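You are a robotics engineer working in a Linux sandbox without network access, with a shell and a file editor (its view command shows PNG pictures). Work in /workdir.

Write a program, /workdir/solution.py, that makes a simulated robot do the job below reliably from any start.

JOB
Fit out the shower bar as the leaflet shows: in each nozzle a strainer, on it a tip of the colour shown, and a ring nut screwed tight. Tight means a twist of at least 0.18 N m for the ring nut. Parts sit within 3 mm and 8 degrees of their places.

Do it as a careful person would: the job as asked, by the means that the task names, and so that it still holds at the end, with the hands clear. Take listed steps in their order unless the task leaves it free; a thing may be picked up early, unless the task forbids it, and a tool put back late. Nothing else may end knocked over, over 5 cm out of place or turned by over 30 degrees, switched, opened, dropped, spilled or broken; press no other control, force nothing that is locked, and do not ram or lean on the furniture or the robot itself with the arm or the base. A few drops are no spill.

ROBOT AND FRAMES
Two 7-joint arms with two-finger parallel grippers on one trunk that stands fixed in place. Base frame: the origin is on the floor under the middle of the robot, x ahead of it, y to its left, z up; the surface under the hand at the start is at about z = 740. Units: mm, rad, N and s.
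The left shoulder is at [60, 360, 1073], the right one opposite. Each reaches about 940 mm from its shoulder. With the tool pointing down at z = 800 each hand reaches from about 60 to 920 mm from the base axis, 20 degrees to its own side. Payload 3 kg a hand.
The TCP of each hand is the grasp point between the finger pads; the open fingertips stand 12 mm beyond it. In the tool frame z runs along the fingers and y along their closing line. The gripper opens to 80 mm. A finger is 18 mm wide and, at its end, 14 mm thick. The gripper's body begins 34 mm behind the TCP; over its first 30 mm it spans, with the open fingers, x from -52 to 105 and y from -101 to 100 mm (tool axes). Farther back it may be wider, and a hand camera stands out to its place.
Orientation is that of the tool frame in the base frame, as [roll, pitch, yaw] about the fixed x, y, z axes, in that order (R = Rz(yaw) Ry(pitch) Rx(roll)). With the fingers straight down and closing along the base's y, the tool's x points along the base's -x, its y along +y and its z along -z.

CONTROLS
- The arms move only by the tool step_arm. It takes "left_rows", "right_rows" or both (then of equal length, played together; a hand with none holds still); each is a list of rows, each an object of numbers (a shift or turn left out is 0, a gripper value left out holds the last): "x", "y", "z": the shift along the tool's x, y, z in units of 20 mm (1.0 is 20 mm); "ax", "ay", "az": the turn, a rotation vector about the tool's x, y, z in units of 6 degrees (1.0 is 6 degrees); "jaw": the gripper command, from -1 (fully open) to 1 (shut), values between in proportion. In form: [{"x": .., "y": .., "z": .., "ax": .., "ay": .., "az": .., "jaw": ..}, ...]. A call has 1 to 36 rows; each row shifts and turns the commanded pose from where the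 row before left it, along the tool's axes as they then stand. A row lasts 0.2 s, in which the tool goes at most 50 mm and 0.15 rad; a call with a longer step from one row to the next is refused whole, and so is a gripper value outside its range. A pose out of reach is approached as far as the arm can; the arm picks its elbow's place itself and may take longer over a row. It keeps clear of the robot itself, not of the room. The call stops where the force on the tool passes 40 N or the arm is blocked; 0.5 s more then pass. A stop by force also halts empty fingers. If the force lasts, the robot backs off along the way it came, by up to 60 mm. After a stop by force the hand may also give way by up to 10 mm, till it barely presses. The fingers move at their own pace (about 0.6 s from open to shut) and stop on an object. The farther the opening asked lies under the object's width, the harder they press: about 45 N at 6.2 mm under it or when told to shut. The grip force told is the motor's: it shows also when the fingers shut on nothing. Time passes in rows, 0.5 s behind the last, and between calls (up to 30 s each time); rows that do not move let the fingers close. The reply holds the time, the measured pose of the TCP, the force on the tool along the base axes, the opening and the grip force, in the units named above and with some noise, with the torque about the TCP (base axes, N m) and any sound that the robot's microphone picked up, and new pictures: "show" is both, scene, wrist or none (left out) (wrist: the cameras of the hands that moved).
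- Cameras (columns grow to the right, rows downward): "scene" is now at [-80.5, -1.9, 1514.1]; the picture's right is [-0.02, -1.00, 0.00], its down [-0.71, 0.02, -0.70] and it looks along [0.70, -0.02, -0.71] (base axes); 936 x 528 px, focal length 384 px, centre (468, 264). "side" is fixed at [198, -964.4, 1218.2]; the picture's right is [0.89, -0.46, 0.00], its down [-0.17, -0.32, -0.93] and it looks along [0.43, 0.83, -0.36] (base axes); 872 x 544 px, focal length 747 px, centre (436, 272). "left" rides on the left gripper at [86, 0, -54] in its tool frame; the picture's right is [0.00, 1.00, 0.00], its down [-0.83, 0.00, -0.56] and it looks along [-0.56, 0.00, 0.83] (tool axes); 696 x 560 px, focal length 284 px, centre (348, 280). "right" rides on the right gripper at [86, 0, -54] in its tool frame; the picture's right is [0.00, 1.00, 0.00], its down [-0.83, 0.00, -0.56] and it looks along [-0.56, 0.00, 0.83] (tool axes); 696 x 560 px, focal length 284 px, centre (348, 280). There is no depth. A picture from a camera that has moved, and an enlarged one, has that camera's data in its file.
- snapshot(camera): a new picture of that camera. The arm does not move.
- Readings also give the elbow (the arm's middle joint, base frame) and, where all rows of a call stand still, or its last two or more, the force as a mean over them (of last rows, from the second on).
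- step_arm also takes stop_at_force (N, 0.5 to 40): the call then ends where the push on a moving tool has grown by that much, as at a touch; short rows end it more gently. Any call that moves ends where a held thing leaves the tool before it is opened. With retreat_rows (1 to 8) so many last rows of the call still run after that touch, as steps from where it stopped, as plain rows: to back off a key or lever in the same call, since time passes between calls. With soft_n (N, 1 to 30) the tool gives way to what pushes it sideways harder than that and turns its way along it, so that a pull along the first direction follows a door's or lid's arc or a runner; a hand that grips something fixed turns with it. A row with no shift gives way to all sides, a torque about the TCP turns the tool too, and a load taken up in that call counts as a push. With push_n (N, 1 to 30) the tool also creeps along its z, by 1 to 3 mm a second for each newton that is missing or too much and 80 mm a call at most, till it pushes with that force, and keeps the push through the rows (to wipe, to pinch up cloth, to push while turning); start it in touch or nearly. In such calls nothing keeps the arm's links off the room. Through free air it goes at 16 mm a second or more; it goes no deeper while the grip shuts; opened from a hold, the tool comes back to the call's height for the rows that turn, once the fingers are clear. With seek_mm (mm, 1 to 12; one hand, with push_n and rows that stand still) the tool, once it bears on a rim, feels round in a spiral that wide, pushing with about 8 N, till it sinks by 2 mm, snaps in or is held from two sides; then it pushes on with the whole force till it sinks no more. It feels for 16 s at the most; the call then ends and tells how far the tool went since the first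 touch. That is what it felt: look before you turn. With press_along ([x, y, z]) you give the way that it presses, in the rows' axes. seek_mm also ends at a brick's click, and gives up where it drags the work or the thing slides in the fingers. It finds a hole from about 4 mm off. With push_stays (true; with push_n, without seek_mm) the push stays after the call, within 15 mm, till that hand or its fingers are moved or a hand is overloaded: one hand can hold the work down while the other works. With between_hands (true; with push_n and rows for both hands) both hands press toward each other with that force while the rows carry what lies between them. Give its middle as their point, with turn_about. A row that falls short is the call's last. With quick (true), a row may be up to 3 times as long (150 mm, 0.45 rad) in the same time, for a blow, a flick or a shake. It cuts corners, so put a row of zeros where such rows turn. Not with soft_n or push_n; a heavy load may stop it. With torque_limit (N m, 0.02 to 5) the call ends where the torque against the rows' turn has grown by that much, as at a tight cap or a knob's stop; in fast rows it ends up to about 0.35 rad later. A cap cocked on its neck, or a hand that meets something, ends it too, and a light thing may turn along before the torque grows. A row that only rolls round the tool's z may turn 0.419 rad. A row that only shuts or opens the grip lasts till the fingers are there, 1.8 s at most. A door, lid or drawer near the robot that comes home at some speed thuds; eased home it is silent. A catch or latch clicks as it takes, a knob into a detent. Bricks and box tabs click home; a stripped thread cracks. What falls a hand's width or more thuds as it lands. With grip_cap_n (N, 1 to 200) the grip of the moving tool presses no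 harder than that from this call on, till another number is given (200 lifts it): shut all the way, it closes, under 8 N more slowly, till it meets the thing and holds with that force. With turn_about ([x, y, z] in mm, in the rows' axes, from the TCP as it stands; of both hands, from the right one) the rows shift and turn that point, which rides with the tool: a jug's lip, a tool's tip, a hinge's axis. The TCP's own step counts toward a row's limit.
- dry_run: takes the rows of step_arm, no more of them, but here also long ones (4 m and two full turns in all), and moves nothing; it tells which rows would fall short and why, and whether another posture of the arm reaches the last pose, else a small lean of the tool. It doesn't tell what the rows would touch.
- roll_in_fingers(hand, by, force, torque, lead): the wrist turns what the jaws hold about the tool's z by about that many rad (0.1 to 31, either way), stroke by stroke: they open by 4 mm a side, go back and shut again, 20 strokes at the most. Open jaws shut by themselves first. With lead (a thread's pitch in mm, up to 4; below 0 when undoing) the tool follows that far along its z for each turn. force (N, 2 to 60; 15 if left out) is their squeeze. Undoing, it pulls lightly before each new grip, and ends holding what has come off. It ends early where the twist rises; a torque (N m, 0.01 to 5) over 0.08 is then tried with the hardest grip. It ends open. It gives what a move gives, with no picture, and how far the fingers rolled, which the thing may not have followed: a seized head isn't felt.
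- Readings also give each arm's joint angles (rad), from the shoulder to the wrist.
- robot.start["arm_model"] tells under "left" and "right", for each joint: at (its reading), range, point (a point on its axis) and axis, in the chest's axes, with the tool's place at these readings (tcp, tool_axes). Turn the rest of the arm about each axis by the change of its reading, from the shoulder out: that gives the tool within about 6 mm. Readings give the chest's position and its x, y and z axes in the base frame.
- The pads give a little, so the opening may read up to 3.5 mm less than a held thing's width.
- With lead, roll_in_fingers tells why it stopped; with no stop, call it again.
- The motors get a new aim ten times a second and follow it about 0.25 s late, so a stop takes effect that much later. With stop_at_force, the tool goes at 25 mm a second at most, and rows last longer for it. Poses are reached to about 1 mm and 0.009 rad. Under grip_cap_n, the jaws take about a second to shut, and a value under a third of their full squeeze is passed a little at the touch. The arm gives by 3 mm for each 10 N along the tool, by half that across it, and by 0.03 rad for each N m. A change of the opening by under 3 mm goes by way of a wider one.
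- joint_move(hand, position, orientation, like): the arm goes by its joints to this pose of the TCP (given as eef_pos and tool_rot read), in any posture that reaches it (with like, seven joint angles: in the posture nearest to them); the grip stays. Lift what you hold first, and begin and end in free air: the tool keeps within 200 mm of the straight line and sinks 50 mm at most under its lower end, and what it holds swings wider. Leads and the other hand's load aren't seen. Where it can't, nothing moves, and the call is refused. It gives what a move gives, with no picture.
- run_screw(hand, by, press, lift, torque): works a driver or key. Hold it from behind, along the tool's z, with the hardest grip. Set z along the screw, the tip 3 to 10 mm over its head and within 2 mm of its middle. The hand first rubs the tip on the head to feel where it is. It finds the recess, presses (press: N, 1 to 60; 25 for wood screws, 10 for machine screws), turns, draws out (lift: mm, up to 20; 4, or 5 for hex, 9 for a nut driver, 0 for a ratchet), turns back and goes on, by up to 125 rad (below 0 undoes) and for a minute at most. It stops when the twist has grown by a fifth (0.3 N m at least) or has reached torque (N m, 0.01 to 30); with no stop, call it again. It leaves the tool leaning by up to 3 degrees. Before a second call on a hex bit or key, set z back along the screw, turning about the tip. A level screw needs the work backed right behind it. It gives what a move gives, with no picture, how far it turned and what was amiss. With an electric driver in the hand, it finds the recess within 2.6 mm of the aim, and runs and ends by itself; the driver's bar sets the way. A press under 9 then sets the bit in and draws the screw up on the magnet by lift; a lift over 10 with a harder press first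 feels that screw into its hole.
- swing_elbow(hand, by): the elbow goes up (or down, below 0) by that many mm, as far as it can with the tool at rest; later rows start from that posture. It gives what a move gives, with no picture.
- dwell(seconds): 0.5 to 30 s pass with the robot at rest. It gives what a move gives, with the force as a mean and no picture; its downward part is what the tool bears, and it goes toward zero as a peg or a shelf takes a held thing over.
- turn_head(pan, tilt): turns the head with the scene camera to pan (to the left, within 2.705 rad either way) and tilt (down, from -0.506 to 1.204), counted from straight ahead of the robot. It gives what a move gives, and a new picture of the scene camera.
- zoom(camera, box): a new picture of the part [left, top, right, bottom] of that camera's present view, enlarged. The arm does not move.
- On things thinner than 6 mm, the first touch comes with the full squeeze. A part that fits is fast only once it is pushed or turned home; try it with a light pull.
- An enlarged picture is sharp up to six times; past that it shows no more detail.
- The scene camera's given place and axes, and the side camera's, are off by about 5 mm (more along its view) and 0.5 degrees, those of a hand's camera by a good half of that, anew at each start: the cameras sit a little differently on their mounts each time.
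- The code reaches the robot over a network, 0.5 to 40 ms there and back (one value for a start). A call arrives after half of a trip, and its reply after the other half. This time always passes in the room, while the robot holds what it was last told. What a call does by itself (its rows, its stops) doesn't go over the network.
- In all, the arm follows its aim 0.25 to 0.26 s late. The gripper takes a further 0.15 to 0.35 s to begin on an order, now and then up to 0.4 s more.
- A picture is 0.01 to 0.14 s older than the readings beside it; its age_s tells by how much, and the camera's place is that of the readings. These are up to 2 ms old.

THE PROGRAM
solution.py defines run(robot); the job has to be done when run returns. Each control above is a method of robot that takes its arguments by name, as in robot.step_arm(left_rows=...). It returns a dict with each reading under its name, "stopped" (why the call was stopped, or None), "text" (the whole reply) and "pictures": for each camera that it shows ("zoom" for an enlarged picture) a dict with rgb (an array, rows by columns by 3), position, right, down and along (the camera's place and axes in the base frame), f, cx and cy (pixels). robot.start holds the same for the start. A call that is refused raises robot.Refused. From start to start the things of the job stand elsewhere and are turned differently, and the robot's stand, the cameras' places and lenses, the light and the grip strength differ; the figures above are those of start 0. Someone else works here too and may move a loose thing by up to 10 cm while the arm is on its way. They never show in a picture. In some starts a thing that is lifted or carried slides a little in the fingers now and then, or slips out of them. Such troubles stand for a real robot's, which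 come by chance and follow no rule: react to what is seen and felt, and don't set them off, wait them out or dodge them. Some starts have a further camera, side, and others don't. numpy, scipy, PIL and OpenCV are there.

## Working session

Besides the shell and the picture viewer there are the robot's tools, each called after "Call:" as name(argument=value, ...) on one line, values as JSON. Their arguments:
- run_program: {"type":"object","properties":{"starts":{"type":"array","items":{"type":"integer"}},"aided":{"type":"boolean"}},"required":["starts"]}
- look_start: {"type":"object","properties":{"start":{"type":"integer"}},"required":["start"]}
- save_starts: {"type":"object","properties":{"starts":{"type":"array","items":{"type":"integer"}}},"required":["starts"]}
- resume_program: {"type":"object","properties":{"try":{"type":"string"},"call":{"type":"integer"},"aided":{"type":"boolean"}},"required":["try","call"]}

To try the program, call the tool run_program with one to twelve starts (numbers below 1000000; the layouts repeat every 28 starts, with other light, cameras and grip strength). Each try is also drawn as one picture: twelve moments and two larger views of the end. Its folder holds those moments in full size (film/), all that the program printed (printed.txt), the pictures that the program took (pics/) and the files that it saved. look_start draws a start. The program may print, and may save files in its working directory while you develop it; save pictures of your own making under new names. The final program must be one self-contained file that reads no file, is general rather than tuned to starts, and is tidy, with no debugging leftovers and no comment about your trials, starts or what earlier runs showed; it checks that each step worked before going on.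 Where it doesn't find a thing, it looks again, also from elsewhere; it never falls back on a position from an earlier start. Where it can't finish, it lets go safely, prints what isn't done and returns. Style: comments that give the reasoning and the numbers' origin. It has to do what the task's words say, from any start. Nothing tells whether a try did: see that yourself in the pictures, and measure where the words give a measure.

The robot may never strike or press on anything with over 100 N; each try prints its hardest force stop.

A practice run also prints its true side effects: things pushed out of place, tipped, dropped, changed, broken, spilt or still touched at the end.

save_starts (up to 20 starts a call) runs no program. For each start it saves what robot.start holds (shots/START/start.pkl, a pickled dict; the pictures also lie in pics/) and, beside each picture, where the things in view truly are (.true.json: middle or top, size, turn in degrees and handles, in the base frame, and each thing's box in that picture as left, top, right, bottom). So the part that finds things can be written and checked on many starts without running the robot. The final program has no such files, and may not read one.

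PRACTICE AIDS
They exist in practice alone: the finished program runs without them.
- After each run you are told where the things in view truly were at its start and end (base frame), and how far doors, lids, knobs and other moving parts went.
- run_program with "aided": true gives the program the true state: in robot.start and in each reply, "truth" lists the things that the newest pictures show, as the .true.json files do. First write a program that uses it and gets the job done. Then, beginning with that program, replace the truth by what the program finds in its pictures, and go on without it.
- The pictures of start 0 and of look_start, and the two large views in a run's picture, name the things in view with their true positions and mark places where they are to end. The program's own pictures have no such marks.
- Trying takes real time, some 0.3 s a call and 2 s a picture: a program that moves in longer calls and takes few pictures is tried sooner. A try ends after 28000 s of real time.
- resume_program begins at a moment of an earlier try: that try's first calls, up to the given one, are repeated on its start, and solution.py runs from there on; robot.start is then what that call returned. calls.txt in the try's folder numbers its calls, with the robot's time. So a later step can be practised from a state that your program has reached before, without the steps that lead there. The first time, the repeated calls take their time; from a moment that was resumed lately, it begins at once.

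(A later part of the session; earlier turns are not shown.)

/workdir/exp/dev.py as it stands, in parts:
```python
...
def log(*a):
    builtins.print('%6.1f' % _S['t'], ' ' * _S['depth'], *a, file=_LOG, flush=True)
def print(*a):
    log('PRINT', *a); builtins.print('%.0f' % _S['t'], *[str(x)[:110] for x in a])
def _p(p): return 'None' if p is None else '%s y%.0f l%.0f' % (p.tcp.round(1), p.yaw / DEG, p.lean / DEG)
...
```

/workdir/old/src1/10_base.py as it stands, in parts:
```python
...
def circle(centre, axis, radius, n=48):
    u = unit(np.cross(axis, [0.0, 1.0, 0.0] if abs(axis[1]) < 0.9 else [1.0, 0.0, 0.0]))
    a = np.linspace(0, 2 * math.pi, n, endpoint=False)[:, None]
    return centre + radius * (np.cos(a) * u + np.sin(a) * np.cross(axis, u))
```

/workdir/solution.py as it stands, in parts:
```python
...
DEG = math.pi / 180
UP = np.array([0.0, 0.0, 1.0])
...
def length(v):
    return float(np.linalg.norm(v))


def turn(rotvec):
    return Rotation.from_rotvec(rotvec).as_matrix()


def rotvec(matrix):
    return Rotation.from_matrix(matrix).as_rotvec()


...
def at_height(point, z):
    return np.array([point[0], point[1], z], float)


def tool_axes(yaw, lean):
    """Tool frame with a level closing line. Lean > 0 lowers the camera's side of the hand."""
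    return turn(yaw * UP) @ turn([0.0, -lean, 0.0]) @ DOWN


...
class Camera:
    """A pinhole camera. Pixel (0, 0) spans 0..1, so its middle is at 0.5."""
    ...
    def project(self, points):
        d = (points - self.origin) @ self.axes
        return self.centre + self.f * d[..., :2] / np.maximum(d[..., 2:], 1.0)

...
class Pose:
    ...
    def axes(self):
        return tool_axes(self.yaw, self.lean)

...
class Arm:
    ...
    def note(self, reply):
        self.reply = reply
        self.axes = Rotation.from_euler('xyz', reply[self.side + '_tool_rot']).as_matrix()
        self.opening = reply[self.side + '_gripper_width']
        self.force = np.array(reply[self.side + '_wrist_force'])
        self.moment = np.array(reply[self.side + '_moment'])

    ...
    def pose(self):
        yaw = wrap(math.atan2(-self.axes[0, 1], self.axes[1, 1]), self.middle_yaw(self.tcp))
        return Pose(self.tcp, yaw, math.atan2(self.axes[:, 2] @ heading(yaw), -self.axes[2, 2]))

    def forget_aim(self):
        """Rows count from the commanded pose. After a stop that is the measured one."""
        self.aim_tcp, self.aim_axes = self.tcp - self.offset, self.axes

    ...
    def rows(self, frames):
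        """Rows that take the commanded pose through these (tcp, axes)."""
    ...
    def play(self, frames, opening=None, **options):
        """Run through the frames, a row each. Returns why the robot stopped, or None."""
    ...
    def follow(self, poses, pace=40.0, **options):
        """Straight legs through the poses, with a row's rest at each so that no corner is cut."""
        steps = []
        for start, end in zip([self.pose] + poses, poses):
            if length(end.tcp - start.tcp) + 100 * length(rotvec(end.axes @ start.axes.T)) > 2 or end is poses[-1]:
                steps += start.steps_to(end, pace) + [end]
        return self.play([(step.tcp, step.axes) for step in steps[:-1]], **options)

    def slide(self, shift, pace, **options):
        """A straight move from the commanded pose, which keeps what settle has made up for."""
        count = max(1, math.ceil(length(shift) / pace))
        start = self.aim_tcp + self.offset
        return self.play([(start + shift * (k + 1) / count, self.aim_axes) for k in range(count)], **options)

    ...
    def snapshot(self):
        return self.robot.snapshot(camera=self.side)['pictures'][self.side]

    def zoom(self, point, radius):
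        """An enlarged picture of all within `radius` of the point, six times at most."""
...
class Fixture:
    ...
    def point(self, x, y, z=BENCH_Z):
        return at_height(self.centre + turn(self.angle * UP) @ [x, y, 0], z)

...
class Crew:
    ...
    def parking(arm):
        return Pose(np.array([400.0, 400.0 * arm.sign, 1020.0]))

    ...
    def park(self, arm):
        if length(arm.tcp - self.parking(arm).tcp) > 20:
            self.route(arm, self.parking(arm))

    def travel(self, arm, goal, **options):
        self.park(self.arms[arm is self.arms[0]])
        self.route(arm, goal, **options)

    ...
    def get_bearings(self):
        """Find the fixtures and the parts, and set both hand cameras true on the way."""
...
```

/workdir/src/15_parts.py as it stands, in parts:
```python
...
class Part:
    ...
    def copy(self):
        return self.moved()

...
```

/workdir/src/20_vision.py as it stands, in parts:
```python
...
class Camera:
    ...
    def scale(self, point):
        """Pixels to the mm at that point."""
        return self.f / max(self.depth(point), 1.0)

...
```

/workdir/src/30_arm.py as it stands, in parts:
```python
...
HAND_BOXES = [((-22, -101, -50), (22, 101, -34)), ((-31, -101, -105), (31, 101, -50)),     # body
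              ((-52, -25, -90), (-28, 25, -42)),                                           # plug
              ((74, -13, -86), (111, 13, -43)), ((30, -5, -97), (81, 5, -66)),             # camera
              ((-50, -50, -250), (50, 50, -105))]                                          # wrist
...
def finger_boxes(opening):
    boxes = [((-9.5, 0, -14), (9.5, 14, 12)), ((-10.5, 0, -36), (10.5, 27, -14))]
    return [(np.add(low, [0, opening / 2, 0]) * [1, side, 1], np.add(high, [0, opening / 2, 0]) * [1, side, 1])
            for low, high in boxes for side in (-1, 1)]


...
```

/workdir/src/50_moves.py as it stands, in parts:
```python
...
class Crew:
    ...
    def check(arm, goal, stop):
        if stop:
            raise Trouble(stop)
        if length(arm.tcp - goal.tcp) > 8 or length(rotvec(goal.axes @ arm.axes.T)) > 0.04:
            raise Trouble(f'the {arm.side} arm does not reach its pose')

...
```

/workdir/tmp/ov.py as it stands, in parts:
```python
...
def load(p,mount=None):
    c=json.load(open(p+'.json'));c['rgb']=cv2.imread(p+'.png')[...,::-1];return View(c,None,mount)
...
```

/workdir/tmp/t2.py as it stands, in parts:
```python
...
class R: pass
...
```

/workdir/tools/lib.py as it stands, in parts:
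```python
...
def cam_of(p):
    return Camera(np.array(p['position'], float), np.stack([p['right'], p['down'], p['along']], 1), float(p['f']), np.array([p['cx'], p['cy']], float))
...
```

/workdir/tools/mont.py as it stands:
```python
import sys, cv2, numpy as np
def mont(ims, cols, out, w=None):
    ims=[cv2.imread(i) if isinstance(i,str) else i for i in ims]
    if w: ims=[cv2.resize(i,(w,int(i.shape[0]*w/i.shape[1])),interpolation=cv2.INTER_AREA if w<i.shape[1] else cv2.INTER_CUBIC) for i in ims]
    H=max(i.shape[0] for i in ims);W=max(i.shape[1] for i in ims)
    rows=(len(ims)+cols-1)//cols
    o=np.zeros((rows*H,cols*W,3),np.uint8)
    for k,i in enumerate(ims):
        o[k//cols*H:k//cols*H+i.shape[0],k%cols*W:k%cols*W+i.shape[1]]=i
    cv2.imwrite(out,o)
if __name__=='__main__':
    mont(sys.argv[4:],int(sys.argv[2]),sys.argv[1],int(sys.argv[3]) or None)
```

```bash
cd /workdir && cat > exp/e5.py <<'EOF'

def run(robot):
    job = Job(robot); c = job.crew; b = c.bench; R = c.arms[0]
    # profile pictures from the side camera
    sp = robot.start['pictures']['side']; o = np.array(sp['position'])
    cam = Camera(o, np.stack([sp['right'], sp['down'], sp['along']], 1), float(sp['f']), np.array([sp['cx'], sp['cy']], float))
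    tcp = np.array([480., -450, 980]); ray = tcp + 50 * UP - o; ray /= length(ray)
    hor = np.cross(ray, UP); hor /= length(hor); dn = np.cross(ray, hor)
    shots = []
    for x, y in ((-hor, ray), (-ray, -hor), (hor, -ray)):
        z = np.cross(x, y); A = np.stack([x, y, z], 1)
        if z[2] > 0: A = np.stack([x, -y, -z], 1)
        rv = rotvec(A @ R.axes.T); a0 = R.axes; t0 = R.tcp; n = int(max(length(rv) / .13, length(tcp - t0) / 40)) + 1
        R.play([(t0 + (tcp - t0) * k / n, turn(rv * k / n) @ a0) for k in list(range(1, n + 1)) + [n]], opening=40)
        m = cam.project(tcp - 50 * A[:, 2]); h = np.array([872, 544]) * .2
        pic = robot.zoom(camera='side', box=np.round(np.append(m - h, m + h)).astype(int).tolist())['pictures']['zoom']
        shots.append((pic, R.tcp, R.axes, R.opening))
    pickle.dump(shots, open('shots.pkl', 'wb'))
    rv = rotvec(tool_axes(0, 0) @ R.axes.T); a0 = R.axes; n = int(length(rv) / .13) + 1
    R.play([(tcp + 50 * UP * k / n, turn(rv * k / n) @ a0) for k in range(1, n + 1)])
    c.get_bearings()
    res = []
    def probe(v, u, yaw, lean, z0, z1, op=30):
        top = Pose(b.bar.point(v, u, z0), yaw * DEG, lean * DEG)
        try:
            if abs(R.pose.yaw - top.yaw) + abs(R.pose.lean - top.lean) > .1: c.travel(R, top, opening=op)
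            else: c.check(R, top, R.follow([Pose(at_height(R.tcp, max(z0, R.tcp[2])), top.yaw, top.lean), top]))
        except Trouble as e:
            log('trouble', v, u, yaw, lean, e); return
        s = R.slide((z1 - z0) * UP, 2, stop_at_force=3)
        res.append((v, u, yaw, lean, bool(s), R.tcp - b.bar.centre, R.axes, R.force, R.moment, R.opening))
        log('probe', v, u, yaw, lean, bool(s), R.tcp - b.bar.centre, R.force, R.moment)
        R.slide(10 * UP, 5)
    probe(55, -70, 0, 0, 800, 745)
    probe(35, -70, 0, 0, 800, 745); probe(32, -70, 0, 0, 800, 745); probe(38, -70, 0, 0, 800, 745); probe(41, -70, 0, 0, 800, 745)
    probe(-35, -70, 0, 0, 800, 745); probe(-32, -70, 0, 0, 800, 745); probe(-38, -70, 0, 0, 800, 745); probe(-41, -70, 0, 0, 800, 745);probe(-28, -70, 0, 0, 800, 745)
    probe(0, -105, 0, 0, 830, 745)
    for u in (-70, -105):
        for v in (30, 40, 50, 60, 70, 80): probe(v, u, 0, 20, 830, 745)
    for u in (-70, -105):
        for v in (30, 40, 50, 60, 70, 80, 90, 100): probe(v, u, 180, -40, 850, 745)
    pickle.dump(res, open('res.pkl', 'wb'))
    c.park(R)
EOF
cat src/*.py exp/dev.py exp/e5.py > solution.py
```

```text
(no output)
```

Call:
run_program(starts=[1])

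```text
start 1: the program crashed; ended at 420 s after 178 calls; force stops 2, the hardest at 40 N; side effects: none; picture: runs/010_start1/film.png
truly, at the start (base frame, mm): nozzle strainer middle [718.0, 113.0, 758.0], turned -118.0 degrees; nozzle tip middle [628.0, -276.0, 751.0], turned -133.0 degrees; nozzle strainer middle [607.0, -137.0, 758.0], turned 107.0 degrees; nozzle tip middle [559.0, -74.0, 751.0], turned -8.0 degrees; nozzle strainer middle [646.0, -69.0, 758.0], turned -49.0 degrees; nozzle tip middle [681.0, -159.0, 751.0], turned 88.0 degrees; nozzle strainer middle [787.0, 129.0, 758.0], turned 69.0 degrees; nozzle tip middle [645.0, -576.0, 751.0], turned -178.0 degrees; nozzle strainer middle [706.0, -25.0, 758.0], turned 113.0 degrees; nozzle tip middle [716.0, -393.0, 751.0], turned 121.0 degrees; ring nut middle [601.0, -476.0, 753.0], turned 9.0 degrees; ring nut middle [692.0, -258.0, 753.0], turned 96.0 degrees; ring nut middle [664.0, -470.0, 753.0], turned 56.0 degrees; ring nut middle [508.0, -376.0, 753.0], turned 30.0 degrees; ring nut middle [801.0, -388.0, 753.0], turned 165.0 degrees; strainer holder middle [660.0, 115.0, 747.0], turned -90.0 degrees
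truly, at the end (base frame, mm): nozzle strainer middle [718.0, 113.0, 758.0], turned -118.0 degrees; nozzle tip middle [628.0, -276.0, 751.0], turned -133.0 degrees; nozzle strainer middle [607.0, -137.0, 758.0], turned 107.0 degrees; nozzle tip middle [559.0, -74.0, 751.0], turned -8.0 degrees; nozzle strainer middle [646.0, -69.0, 758.0], turned -49.0 degrees; nozzle tip middle [681.0, -159.0, 751.0], turned 88.0 degrees; nozzle strainer middle [787.0, 129.0, 758.0], turned 69.0 degrees; nozzle tip middle [645.0, -576.0, 751.0], turned -178.0 degrees; nozzle strainer middle [706.0, -25.0, 758.0], turned 113.0 degrees; nozzle tip middle [716.0, -393.0, 751.0], turned 121.0 degrees; ring nut middle [601.0, -476.0, 753.0], turned 9.0 degrees; ring nut middle [692.0, -258.0, 753.0], turned 96.0 degrees; ring nut middle [664.0, -470.0, 753.0], turned 56.0 degrees; ring nut middle [508.0, -376.0, 753.0], turned 30.0 degrees; ring nut middle [801.0, -388.0, 753.0], turned 165.0 degrees
Traceback (most recent call last):
  File "solution.py", line 1733, in run
    c.park(R)
    ~~~~~~^^^
  File "solution.py", line 876, in park
    self.route(arm, self.parking(arm))
    ~~~~~~~~~~^^^^^^^^^^^^^^^^^^^^^^^^
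  File "solution.py", line 909, in route
    self.check(arm, goal, stop)
    ~~~~~~~~~~^^^^^^^^^^^^^^^^^
  File "solution.py", line 916, in check
    raise Trouble(f'the {arm.side} arm does not reach its pose')
<run_path>.Trouble: the right arm does not reach its pose
```

```bash
cd /workdir && cut -c1-220 runs/010_start1/log.txt | grep -v "^ *[0-9.]* *play" | head -70; grep "play" runs/010_start1/log.txt | grep -v None$ | cut -c1-260 | tail -12
```

```text
  40.9  cal right [0.29 1.3  3.83] [-0.02  0.21  0.  ] [ 7.61  4.91 -0.77] -1.34 n 15 med 0.068 max 0.49 off [0.   0.   0.77] bias [-0.7   0.52 -0.9 ]
  69.7  cal left [ 0.85 -2.56 -3.92] [ 0.26 -0.37 -0.11] [ 0.72 -1.14 -0.23] -0.16 n 15 med 0.048 max 0.16 off [-0.92  1.14  0.23] bias [-0.1  -0.47 -0.2 ]
  69.7  update + green[786. 129.]/4 green[717. 113.]/4 green[705. -24.]/3 green[645. -69.]/3 green[ 607. -136.]/3 red[ 715. -391.]/4 red[ 627. -275.]/3 yellow[ 645. -574.]/3 yellow[559. -75.]/3 blue[ 679. -159.]/3 black[
  69.7  bar Fixture(centre=array([ 769.61, -119.09,  740.  ]), angle=np.float64(0.002780618942166222)) leaflet Fixture(centre=array([871.61,  -2.  , 740.  ]), angle=np.float64(-0.07853981633974483)) holder Fixture(centre
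  75.5  trouble 55 -70 0 0 stopped in row 15 (right hand): the force on the tool passed its limit at 40 N (the readings are from after the stop); the commanded pose is now the measured one
  76.3  trouble 35 -70 0 0 stopped in row 2 (right hand): the force on the tool passed its limit at 40 N (the readings are from after the stop); the commanded pose is now the measured one
  83.2  probe 32 -70 0 0 True [ 32.79 -69.19  12.17] [0.  0.6 0.6] [0.   0.02 0.  ]
  91.3  probe 38 -70 0 0 True [ 37.69 -69.89  12.37] [1.1 0.  0.8] [ 0.01 -0.03  0.01]
  99.6  probe 41 -70 0 0 True [ 41.79 -70.19  12.07] [ 0.4 -0.2  0. ] [ 0.01  0.02 -0.01]
 106.9  probe -35 -70 0 0 True [-35.01 -69.99  23.07] [-0.8 -0.2  0.2] [ 0.07 -0.03 -0.02]
 113.9  probe -32 -70 0 0 True [-31.31 -69.79  22.97] [ 0.2 -0.1 -0.7] [0.01 0.   0.02]
 120.9  probe -38 -70 0 0 True [-37.91 -70.59  23.07] [ 0.6 -0.2 -0.1] [-0.01 -0.01  0.01]
 124.3  probe -41 -70 0 0 True [-40.51 -69.69  58.47] [ 1.4 -1.   0. ] [ 0.05  0.1  -0.1 ]
 130.1  probe -28 -70 0 0 True [-28.21 -68.99  32.77] [ 0.2  0.3 -0.9] [-0.01  0.    0.02]
 134.8  probe 0 -105 0 0 True [  -0.31 -105.49   80.47] [-0.5 -0.3  0. ] [0.01 0.   0.01]
 151.7  probe 30 -70 0 20 True [ 30.29 -70.29  40.47] [1.2 0.3 0. ] [0.04 0.02 0.  ]
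 160.1  probe 40 -70 0 20 True [ 39.79 -70.19  39.47] [ 1.  -0.7  0.4] [ 0.    0.02 -0.04]
 170.6  probe 50 -70 0 20 True [ 50.09 -69.59  19.07] [-0.2  0.4  0.3] [-0.03  0.    0.01]
 181.9  probe 60 -70 0 20 True [ 59.99 -70.09  16.67] [0.2 0.9 0.4] [-0.03  0.    0.02]
 193.3  probe 70 -70 0 20 True [ 69.59 -69.59  17.37] [-0.2 -0.6  0.4] [ 0.01  0.01 -0.01]
 202.4  probe 80 -70 0 20 True [ 79.69 -69.69  35.17] [-0.8 -0.2  0.4] [0.03 0.01 0.01]
 210.7  probe 30 -105 0 20 True [  31.69 -104.79   44.17] [ 2.1 -0.2 -0.8] [ 0.01  0.03 -0.07]
 219.1  probe 40 -105 0 20 True [  39.39 -104.89   39.57] [ 0.4  0.3 -0.6] [ 0.03 -0.04 -0.01]
 229.2  probe 50 -105 0 20 True [  48.89 -104.69   24.87] [-0.3  0.   0. ] [-0.05  0.01 -0.02]
 239.6  probe 60 -105 0 20 True [  61.09 -105.29   20.67] [-0.3  0.1  0.5] [-0.01  0.03  0.01]
 251.1  probe 70 -105 0 20 True [  69.29 -104.19   16.87] [-0.5 -0.1 -1.1] [ 0.   -0.01 -0.04]
 260.2  probe 80 -105 0 20 True [  79.89 -105.39   32.97] [ 0.3 -0.1  1. ] [-0.01  0.01  0.01]
 277.2  probe 30 -70 180 -40 True [ 29.99 -70.19  51.37] [ 0.   0.3 -0.3] [-0.01  0.    0.01]
 286.5  probe 40 -70 180 -40 True [ 38.99 -69.19  51.47] [1.1 0.4 0. ] [-0.02  0.01 -0.02]
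 295.1  probe 50 -70 180 -40 True [ 49.69 -70.59  60.87] [ 0.2 -0.7 -0.7] [0.   0.   0.01]
 302.9  probe 60 -70 180 -40 True [ 59.99 -69.39  66.77] [-0.2  0.3  0.2] [ 0.02  0.03 -0.01]
 310.6  probe 70 -70 180 -40 True [ 69.49 -69.49  66.77] [-0.1 -0.3  0.8] [-0.02  0.    0.03]
 318.4  probe 80 -70 180 -40 True [ 78.99 -70.29  66.97] [-0.2  0.3  0.6] [0.02 0.06 0.  ]
 327.3  probe 90 -70 180 -40 True [ 90.09 -69.79  54.87] [1.  0.6 0. ] [0.02 0.04 0.  ]
 335.3  probe 100 -70 180 -40 True [ 99.49 -69.79  65.57] [-1.2  0.3  0. ] [ 0.02  0.   -0.01]
 343.8  probe 30 -105 180 -40 True [  29.69 -104.79   61.37] [ 1.1 -0.2 -0.1] [-0.01  0.01  0.07]
 353.1  probe 40 -105 180 -40 True [  38.99 -105.29   51.37] [-0.4 -0.4  0.1] [ 0.02  0.02 -0.03]
 362.8  probe 50 -105 180 -40 True [  49.79 -105.09   49.57] [0.2 0.  0.4] [-0.02  0.06  0.01]
 373.4  probe 60 -105 180 -40 True [  59.59 -104.59   39.57] [ 1.9  0.4 -0.2] [ 0.01  0.06 -0.08]
 383.8  probe 70 -105 180 -40 True [  68.29 -104.69   41.27] [-0.8  0.4 -0.4] [-0.02  0.01 -0.02]
 395.2  probe 80 -105 180 -40 True [  79.39 -105.39   37.07] [ 0.8 -0.6 -0.3] [0.   0.01 0.02]
 405.0  probe 90 -105 180 -40 True [  89.19 -103.79   47.07] [-0.1  0.  -0.3] [ 0.01 -0.02  0.  ]
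 413.1  probe 100 -105 180 -40 True [  99.49 -104.99   64.47] [ 0.5  0.9 -0.1] [0.01 0.   0.  ]
 310.6  play 53 {'stop_at_force': 3} [ 839.1 -188.6  806.8] y180 l-40 err [-0.7  0.3 61.8] w 29.8 F [-0.1 -0.3  0.8] M [-0.02  0.    0.03] stopped in row 24 (right hand): the force on the tool changed by as much as was asked
 318.4  play 53 {'stop_at_force': 3} [ 848.6 -189.4  807. ] y180 l-40 err [-1.2 -0.5 62. ] w 29.8 F [-0.2  0.3  0.6] M [0.02 0.06 0.  ] stopped in row 24 (right hand): the force on the tool changed by as much as was asked
 327.3  play 53 {'stop_at_force': 3} [ 859.7 -188.9  794.9] y180 l-40 err [-0.1 -0.  49.9] w 29.8 F [1.  0.6 0. ] M [0.02 0.04 0.  ] stopped in row 30 (right hand): the force on the tool changed by as much as was asked
 335.3  play 53 {'stop_at_force': 3} [ 869.1 -188.9  805.6] y180 l-40 err [-0.7 -0.1 60.6] w 29.8 F [-1.2  0.3  0. ] M [ 0.02  0.   -0.01] stopped in row 24 (right hand): the force on the tool changed by as much as was asked
 343.8  play 53 {'stop_at_force': 3} [ 799.3 -223.9  801.4] y180 l-40 err [-0.6  0.1 56.4] w 29.8 F [ 1.1 -0.2 -0.1] M [-0.01  0.01  0.07] stopped in row 26 (right hand): the force on the tool changed by as much as was asked
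 353.1  play 53 {'stop_at_force': 3} [ 808.6 -224.4  791.4] y180 l-40 err [-1.3 -0.4 46.4] w 29.8 F [-0.4 -0.4  0.1] M [ 0.02  0.02 -0.03] stopped in row 32 (right hand): the force on the tool changed by as much as was asked
 362.8  play 53 {'stop_at_force': 3} [ 819.4 -224.2  789.6] y180 l-40 err [-0.5 -0.2 44.6] w 29.8 F [0.2 0.  0.4] M [-0.02  0.06  0.01] stopped in row 33 (right hand): the force on the tool changed by as much as was asked
 373.4  play 53 {'stop_at_force': 3} [ 829.2 -223.7  779.6] y180 l-40 err [-0.7  0.2 34.6] w 29.8 F [ 1.9  0.4 -0.2] M [ 0.01  0.06 -0.08] stopped in row 36 (right hand): the force on the tool changed by as much as was asked
 383.8  play 53 {'stop_at_force': 3} [ 837.9 -223.8  781.3] y180 l-40 err [-2.   0.1 36.3] w 29.8 F [-0.8  0.4 -0.4] M [-0.02  0.01 -0.02] stopped in row 36 (right hand): the force on the tool changed by as much as was asked
 395.2  play 53 {'stop_at_force': 3} [ 849.  -224.5  777.1] y180 l-40 err [-0.9 -0.6 32.1] w 29.8 F [ 0.8 -0.6 -0.3] M [0.   0.01 0.02] stopped in row 3 (right hand): the force on the tool changed by as much as was asked;
 405.0  play 53 {'stop_at_force': 3} [ 858.8 -222.9  787.1] y180 l-40 err [-1.1  1.  42.1] w 29.8 F [-0.1  0.  -0.3] M [ 0.01 -0.02  0.  ] stopped in row 34 (right hand): the force on the tool changed by as much as was asked
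 413.1  play 53 {'stop_at_force': 3} [ 869.1 -224.1  804.5] y180 l-40 err [-0.8 -0.3 59.5] w 29.8 F [ 0.5  0.9 -0.1] M [0.01 0.   0.  ] stopped in row 25 (right hand): the force on the tool changed by as much as was asked
```

```bash
cd /workdir && cat > tmp/prof.py <<'EOF'
exec(open('/workdir/tools/lib.py').read())
sh=pickle.load(open('runs/010_start1/shots.pkl','rb'))
ims=[]
for pic,tcp,A,op in sh:
    cam=cam_of(pic); img=np.clip(pic['rgb'][...,::-1]*1.3,0,255).astype(np.uint8).copy()
    for lo,hi in HAND_BOXES+finger_boxes(op):
        c=np.array([[x,y,z] for x in (lo[0],hi[0]) for y in (lo[1],hi[1]) for z in (lo[2],hi[2])],float)
        k=np.abs(A.T@(tcp-cam.origin)).argmax(); c[:,k]=0
        p=cam.project(tcp+c@A.T)
        cv2.polylines(img,[cv2.convexHull(p.round().astype(np.int32))],True,(255,0,255),1)
    cv2.circle(img,tuple(cam.project(tcp).round().astype(int).tolist()),2,(0,255,255),-1)
    print(cam.scale(tcp))
    ims.append(img)
cv2.imwrite('tmp/prof.png',np.vstack(ims))
EOF
python3 tmp/prof.py
```

```text
2.7481751085503663
2.745855966637657
2.744435478462263
```

View /workdir/tmp/prof.png

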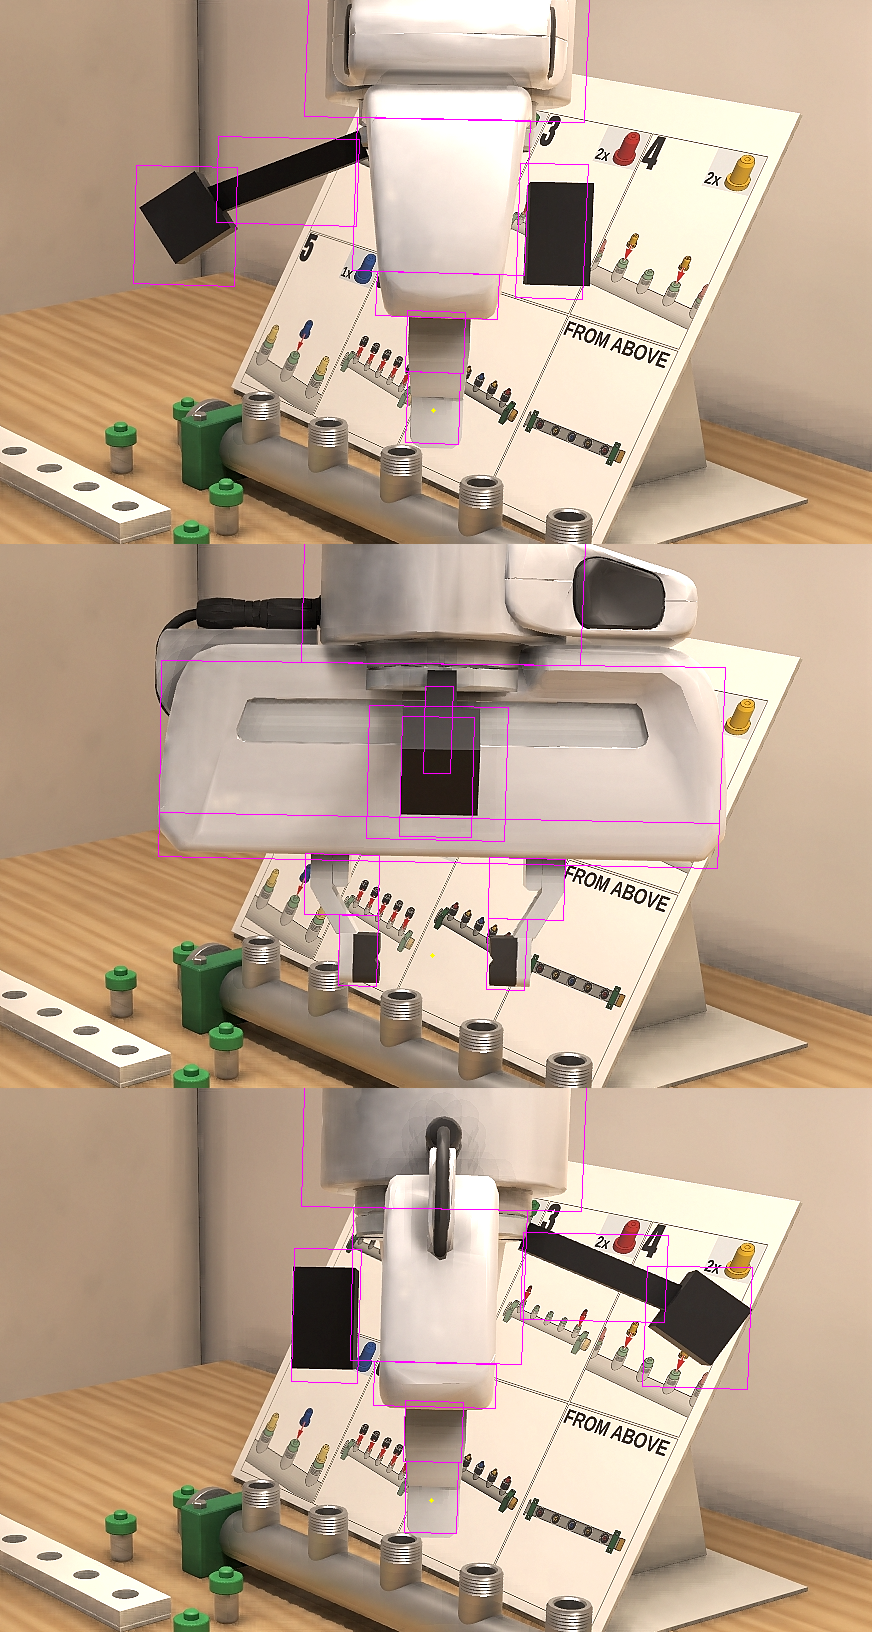

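```bash
cd /workdir && tail -5 runs/010_start1/calls.txt | cut -c1-400; ls runs/010_start1 runs/010_start1/film
```

```text
174 407.6 s step_arm
175 413.1 s step_arm
176 414.0 s step_arm
177 417.8 s step_arm
178 420.2 s step_arm
runs/010_start1:
calls.txt
film
film.png
log.txt
pics
printed.txt
res.pkl
shots.pkl
solution.py

runs/010_start1/film:
00_0s.png
01_21s.png
02_52s.png
03_76s.png
04_100s.png
05_130s.png
06_160s.png
07_203s.png
08_250s.png
09_303s.png
10_373s.png
11_420s.png
```

View /workdir/runs/010_start1/film.png

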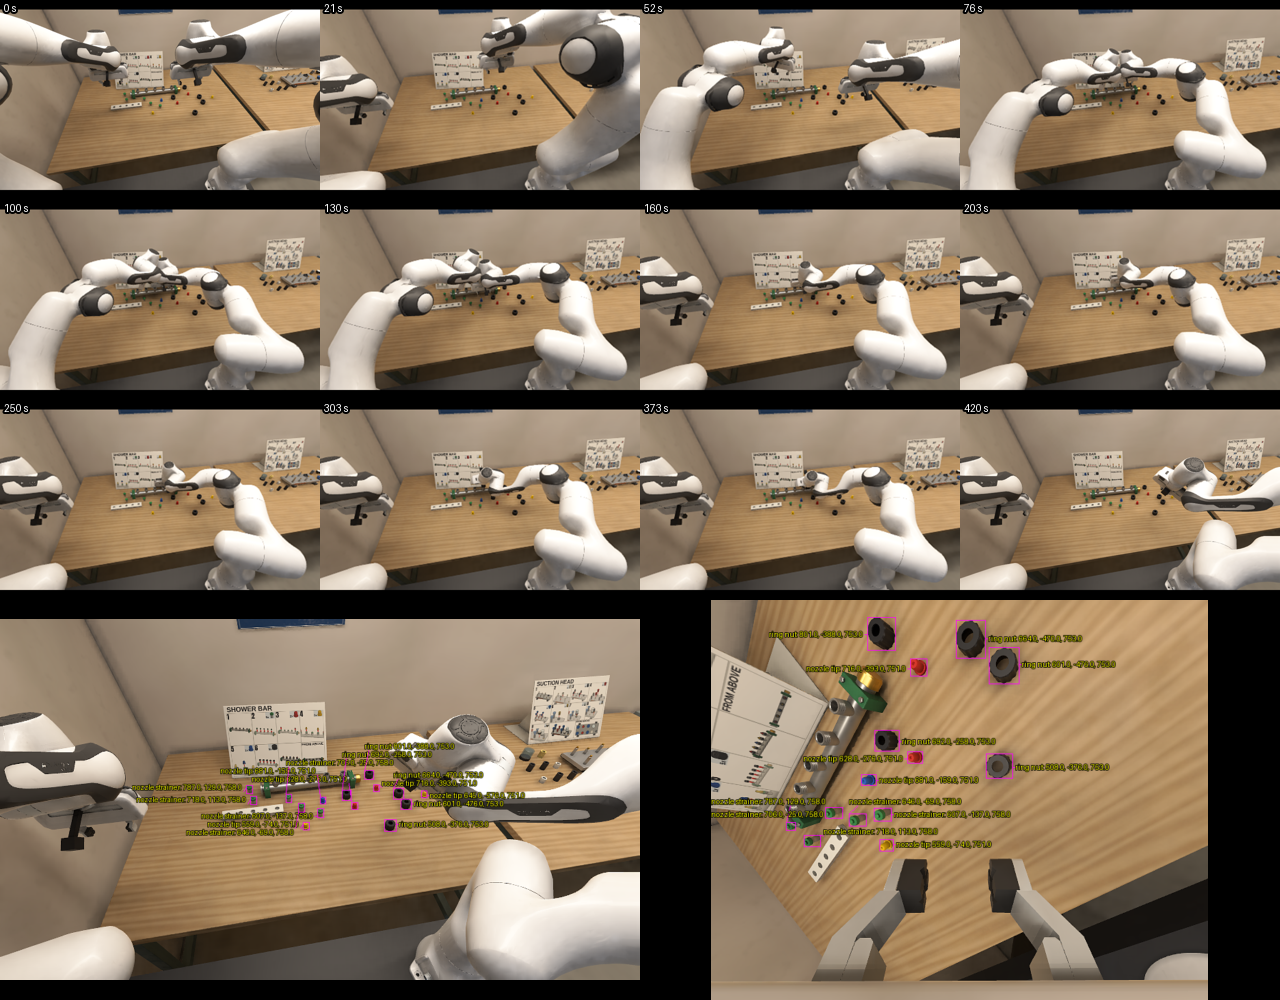

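```bash
cd /workdir && cat > exp/e6.py <<'EOF'

def run(robot):
    job = Job(robot); c = job.crew; b = c.bench; R = c.arms[0]
    R.bias = np.zeros(3); R.forget_aim()
    J = lambda: builtins.print(_p(R.pose), R.reply['right_joint angles'], R.reply['right_elbow'], R.reply['stopped'])
    J()
    try: c.park(R)
    except Trouble as e: builtins.print(e)
    J(); builtins.print(R.reply['text'][:600])
    r = robot.dry_run(right_rows=R.rows([(c.parking(R).tcp, c.parking(R).axes)])); builtins.print(r['text'][:600], list(r))
    R.note(robot.joint_move(hand='right', position=[400, -400, 1020], orientation=[math.pi, 0, math.pi], like=[0, -.3, 0, 2.5, 0, 1.1, 0])); J()
    builtins.print(R.reply['text'][:300])
EOF
cat src/*.py exp/dev.py exp/e6.py > solution.py
```

```text
(no output)
```

Call:
resume_program(try="010_start1", call=176)

```text
start 1: the program crashed; ended at 414 s after 0 calls; force stops 2, the hardest at 40 N; side effects: none; picture: runs/011_start1/film.png
truly, at the start (base frame, mm): nozzle strainer middle [718.0, 113.0, 758.0], turned -118.0 degrees; nozzle tip middle [628.0, -276.0, 751.0], turned -133.0 degrees; nozzle strainer middle [607.0, -137.0, 758.0], turned 107.0 degrees; nozzle tip middle [559.0, -74.0, 751.0], turned -8.0 degrees; nozzle strainer middle [646.0, -69.0, 758.0], turned -49.0 degrees; nozzle tip middle [681.0, -159.0, 751.0], turned 88.0 degrees; nozzle strainer middle [787.0, 129.0, 758.0], turned 69.0 degrees; nozzle tip middle [645.0, -576.0, 751.0], turned -178.0 degrees; nozzle strainer middle [706.0, -25.0, 758.0], turned 113.0 degrees; nozzle tip middle [716.0, -393.0, 751.0], turned 121.0 degrees; ring nut middle [601.0, -476.0, 753.0], turned 9.0 degrees; ring nut middle [692.0, -258.0, 753.0],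 turned 96.0 degrees; ring nut middle [664.0, -470.0, 753.0], turned 56.0 degrees; ring nut middle [508.0, -376.0, 753.0], turned 30.0 degrees; ring nut middle [801.0, -388.0, 753.0], turned 165.0 degrees; strainer holder middle [660.0, 115.0, 747.0], turned -90.0 degrees
truly, at the end (base frame, mm): nozzle strainer middle [718.0, 113.0, 758.0], turned -118.0 degrees; nozzle tip middle [628.0, -276.0, 751.0], turned -133.0 degrees; nozzle strainer middle [607.0, -137.0, 758.0], turned 107.0 degrees; nozzle tip middle [559.0, -74.0, 751.0], turned -8.0 degrees; nozzle strainer middle [646.0, -69.0, 758.0], turned -49.0 degrees; nozzle tip middle [681.0, -159.0, 751.0], turned 88.0 degrees; nozzle strainer middle [787.0, 129.0, 758.0], turned 69.0 degrees; nozzle tip middle [645.0, -576.0, 751.0], turned -178.0 degrees; nozzle strainer middle [706.0, -25.0, 758.0], turned 113.0 degrees; nozzle tip middle [716.0, -393.0, 751.0], turned 121.0 degrees; ring nut middle [601.0, -476.0, 753.0], turned 9.0 degrees; ring nut middle [692.0, -258.0, 753.0], turned 96.0 degrees; ring nut middle [664.0, -470.0, 753.0], turned 56.0 degrees; ring nut middle [508.0, -376.0, 753.0], turned 30.0 degrees; ring nut middle [801.0, -388.0, 753.0], turned 165.0 degrees; leaflet middle [966.0, -9.0, 873.0], turned -95.0 degrees
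Traceback (most recent call last):
  File "solution.py", line 1693, in run
    job = Job(robot); c = job.crew; b = c.bench; R = c.arms[0]
  File "solution.py", line 1225, in __init__
    self.crew = Crew(robot)
                ~~~~^^^^^^^
  File "solution.py", line 860, in __init__
    self.arms = [Arm(robot, 'right'), Arm(robot, 'left')]
                 ~~~^^^^^^^^^^^^^^^^
  File "solution.py", line 486, in __init__
    picture = robot.start['pictures'][side]
              ~~~~~~~~~~~~~~~~~~~~~~~^^^^^^
KeyError: 'right'
```

```bash
cd /workdir && python3 - <<'EOF'
s=open('exp/e6.py').read()
s=s.replace("    job = Job(robot); c","    robot.start['pictures'] = {k: robot.snapshot(camera=k)['pictures'][k] for k in ('left', 'right')}\n    job = Job(robot); c")
open('exp/e6.py','w').write(s)
EOF
cat src/*.py exp/dev.py exp/e6.py > solution.py; grep -l leaflet shots/*/pics/*.true.json | head -20
```

```text
(no output)
```

Call:
resume_program(try="010_start1", call=176)

```text
start 1: the program ran to its end; ended at 425 s after 6 calls; force stops 0; side effects: none; picture: runs/012_start1/film.png
truly, at the start (base frame, mm): nozzle strainer middle [718.0, 113.0, 758.0], turned -118.0 degrees; nozzle tip middle [628.0, -276.0, 751.0], turned -133.0 degrees; nozzle strainer middle [607.0, -137.0, 758.0], turned 107.0 degrees; nozzle tip middle [559.0, -74.0, 751.0], turned -8.0 degrees; nozzle strainer middle [646.0, -69.0, 758.0], turned -49.0 degrees; nozzle tip middle [681.0, -159.0, 751.0], turned 88.0 degrees; nozzle strainer middle [787.0, 129.0, 758.0], turned 69.0 degrees; nozzle tip middle [645.0, -576.0, 751.0], turned -178.0 degrees; nozzle strainer middle [706.0, -25.0, 758.0], turned 113.0 degrees; nozzle tip middle [716.0, -393.0, 751.0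], turned 121.0 degrees; ring nut middle [601.0, -476.0, 753.0], turned 9.0 degrees; ring nut middle [692.0, -258.0, 753.0], turned 96.0 degrees; ring nut middle [664.0, -470.0, 753.0], turned 56.0 degrees; ring nut middle [508.0, -376.0, 753.0], turned 30.0 degrees; ring nut middle [801.0, -388.0, 753.0], turned 165.0 degrees; strainer holder middle [660.0, 115.0, 747.0], turned -90.0 degrees
truly, at the end (base frame, mm): nozzle strainer middle [718.0, 113.0, 758.0], turned -118.0 degrees; nozzle tip middle [628.0, -276.0, 751.0], turned -133.0 degrees; nozzle strainer middle [607.0, -137.0, 758.0], turned 107.0 degrees; nozzle tip middle [559.0, -74.0, 751.0], turned -8.0 degrees; nozzle strainer middle [646.0, -69.0, 758.0], turned -49.0 degrees; nozzle tip middle [681.0, -159.0, 751.0], turned 88.0 degrees; nozzle strainer middle [787.0, 129.0, 758.0], turned 69.0 degrees; nozzle tip middle [645.0, -576.0, 751.0], turned -178.0 degrees; nozzle strainer middle [706.0, -25.0, 758.0], turned 113.0 degrees; nozzle tip middle [716.0, -393.0, 751.0], turned 121.0 degrees; ring nut middle [601.0, -476.0, 753.0], turned 9.0 degrees; ring nut middle [692.0, -258.0, 753.0], turned 96.0 degrees; ring nut middle [664.0, -470.0, 753.0], turned 56.0 degrees; ring nut middle [508.0, -376.0, 753.0], turned 30.0 degrees; ring nut middle [801.0, -388.0, 753.0], turned 165.0 degrees
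[ 869.9 -224.4  814.7] y180 l-40 [2.618, -1.408, -2.084, 1.286, -1.918, 0.665, -2.058] [373.5, -456.0, 1083.3] None
the right arm does not reach its pose
[ 427.5 -388.2 1012. ] y133 l-21 [0.346, -0.752, -0.639, 2.995, -0.848, 0.4, -1.787] [-80.8, -464.6, 1346.7] None
t: 421.5
left_eef_pos: [402.2, 401.0, 1016.1]
left_tool_rot: [-3.134, 0.006, 3.135]
left_wrist_force: [-0.6, -0.1, 0.0]
left_mean force: [0.21, 0.01, 0.12]
left_moment: [0.02, -0.02, -0.04]
left_gripper_width: 80.0
left_grip_force: 0.0
left_joint angles: [-0.23, -0.579, 0.112, 2.779, 0.084, 0.937, -0.194]
left_elbow: [-37.9, 327.3, 1381.2]
right_eef_pos: [427.5, -388.2, 1012.0]
right_tool_rot: [-2.742, -0.311, -0.948]
right_wrist_force: [-0.2, 0.6, -0.1]
right_mean force: [0.21, -0.17, -0.05]
right_moment: [0.0, 0.02, 0.0]
right_gripper_width: 29.7
right_grip_force: 0.1
right_joint angles: [0.
every row is in reach ['stopped', 'text', 'every row is in reach', 'pictures']
[ 399.7 -400.2 1019.8] y-0 l0 [-0.068, -0.59, -0.052, 2.777, -0.031, 0.953, -0.087] [-46.9, -354.8, 1382.9] None
t: 424.5
left_eef_pos: [402.2, 401.0, 1016.2]
left_tool_rot: [-3.134, 0.006, 3.135]
left_wrist_force: [0.3, 1.3, 0.0]
left_moment: [0.0, -0.01, 0.01]
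left_gripper_width: 80.0
left_grip_force: 0.1
left_joint angles: [-0.23, -0.579, 0.112, 2.779, 0.084, 0.937, -0.194]
left_elbow: [-37.9, 327.3, 1381.2
```

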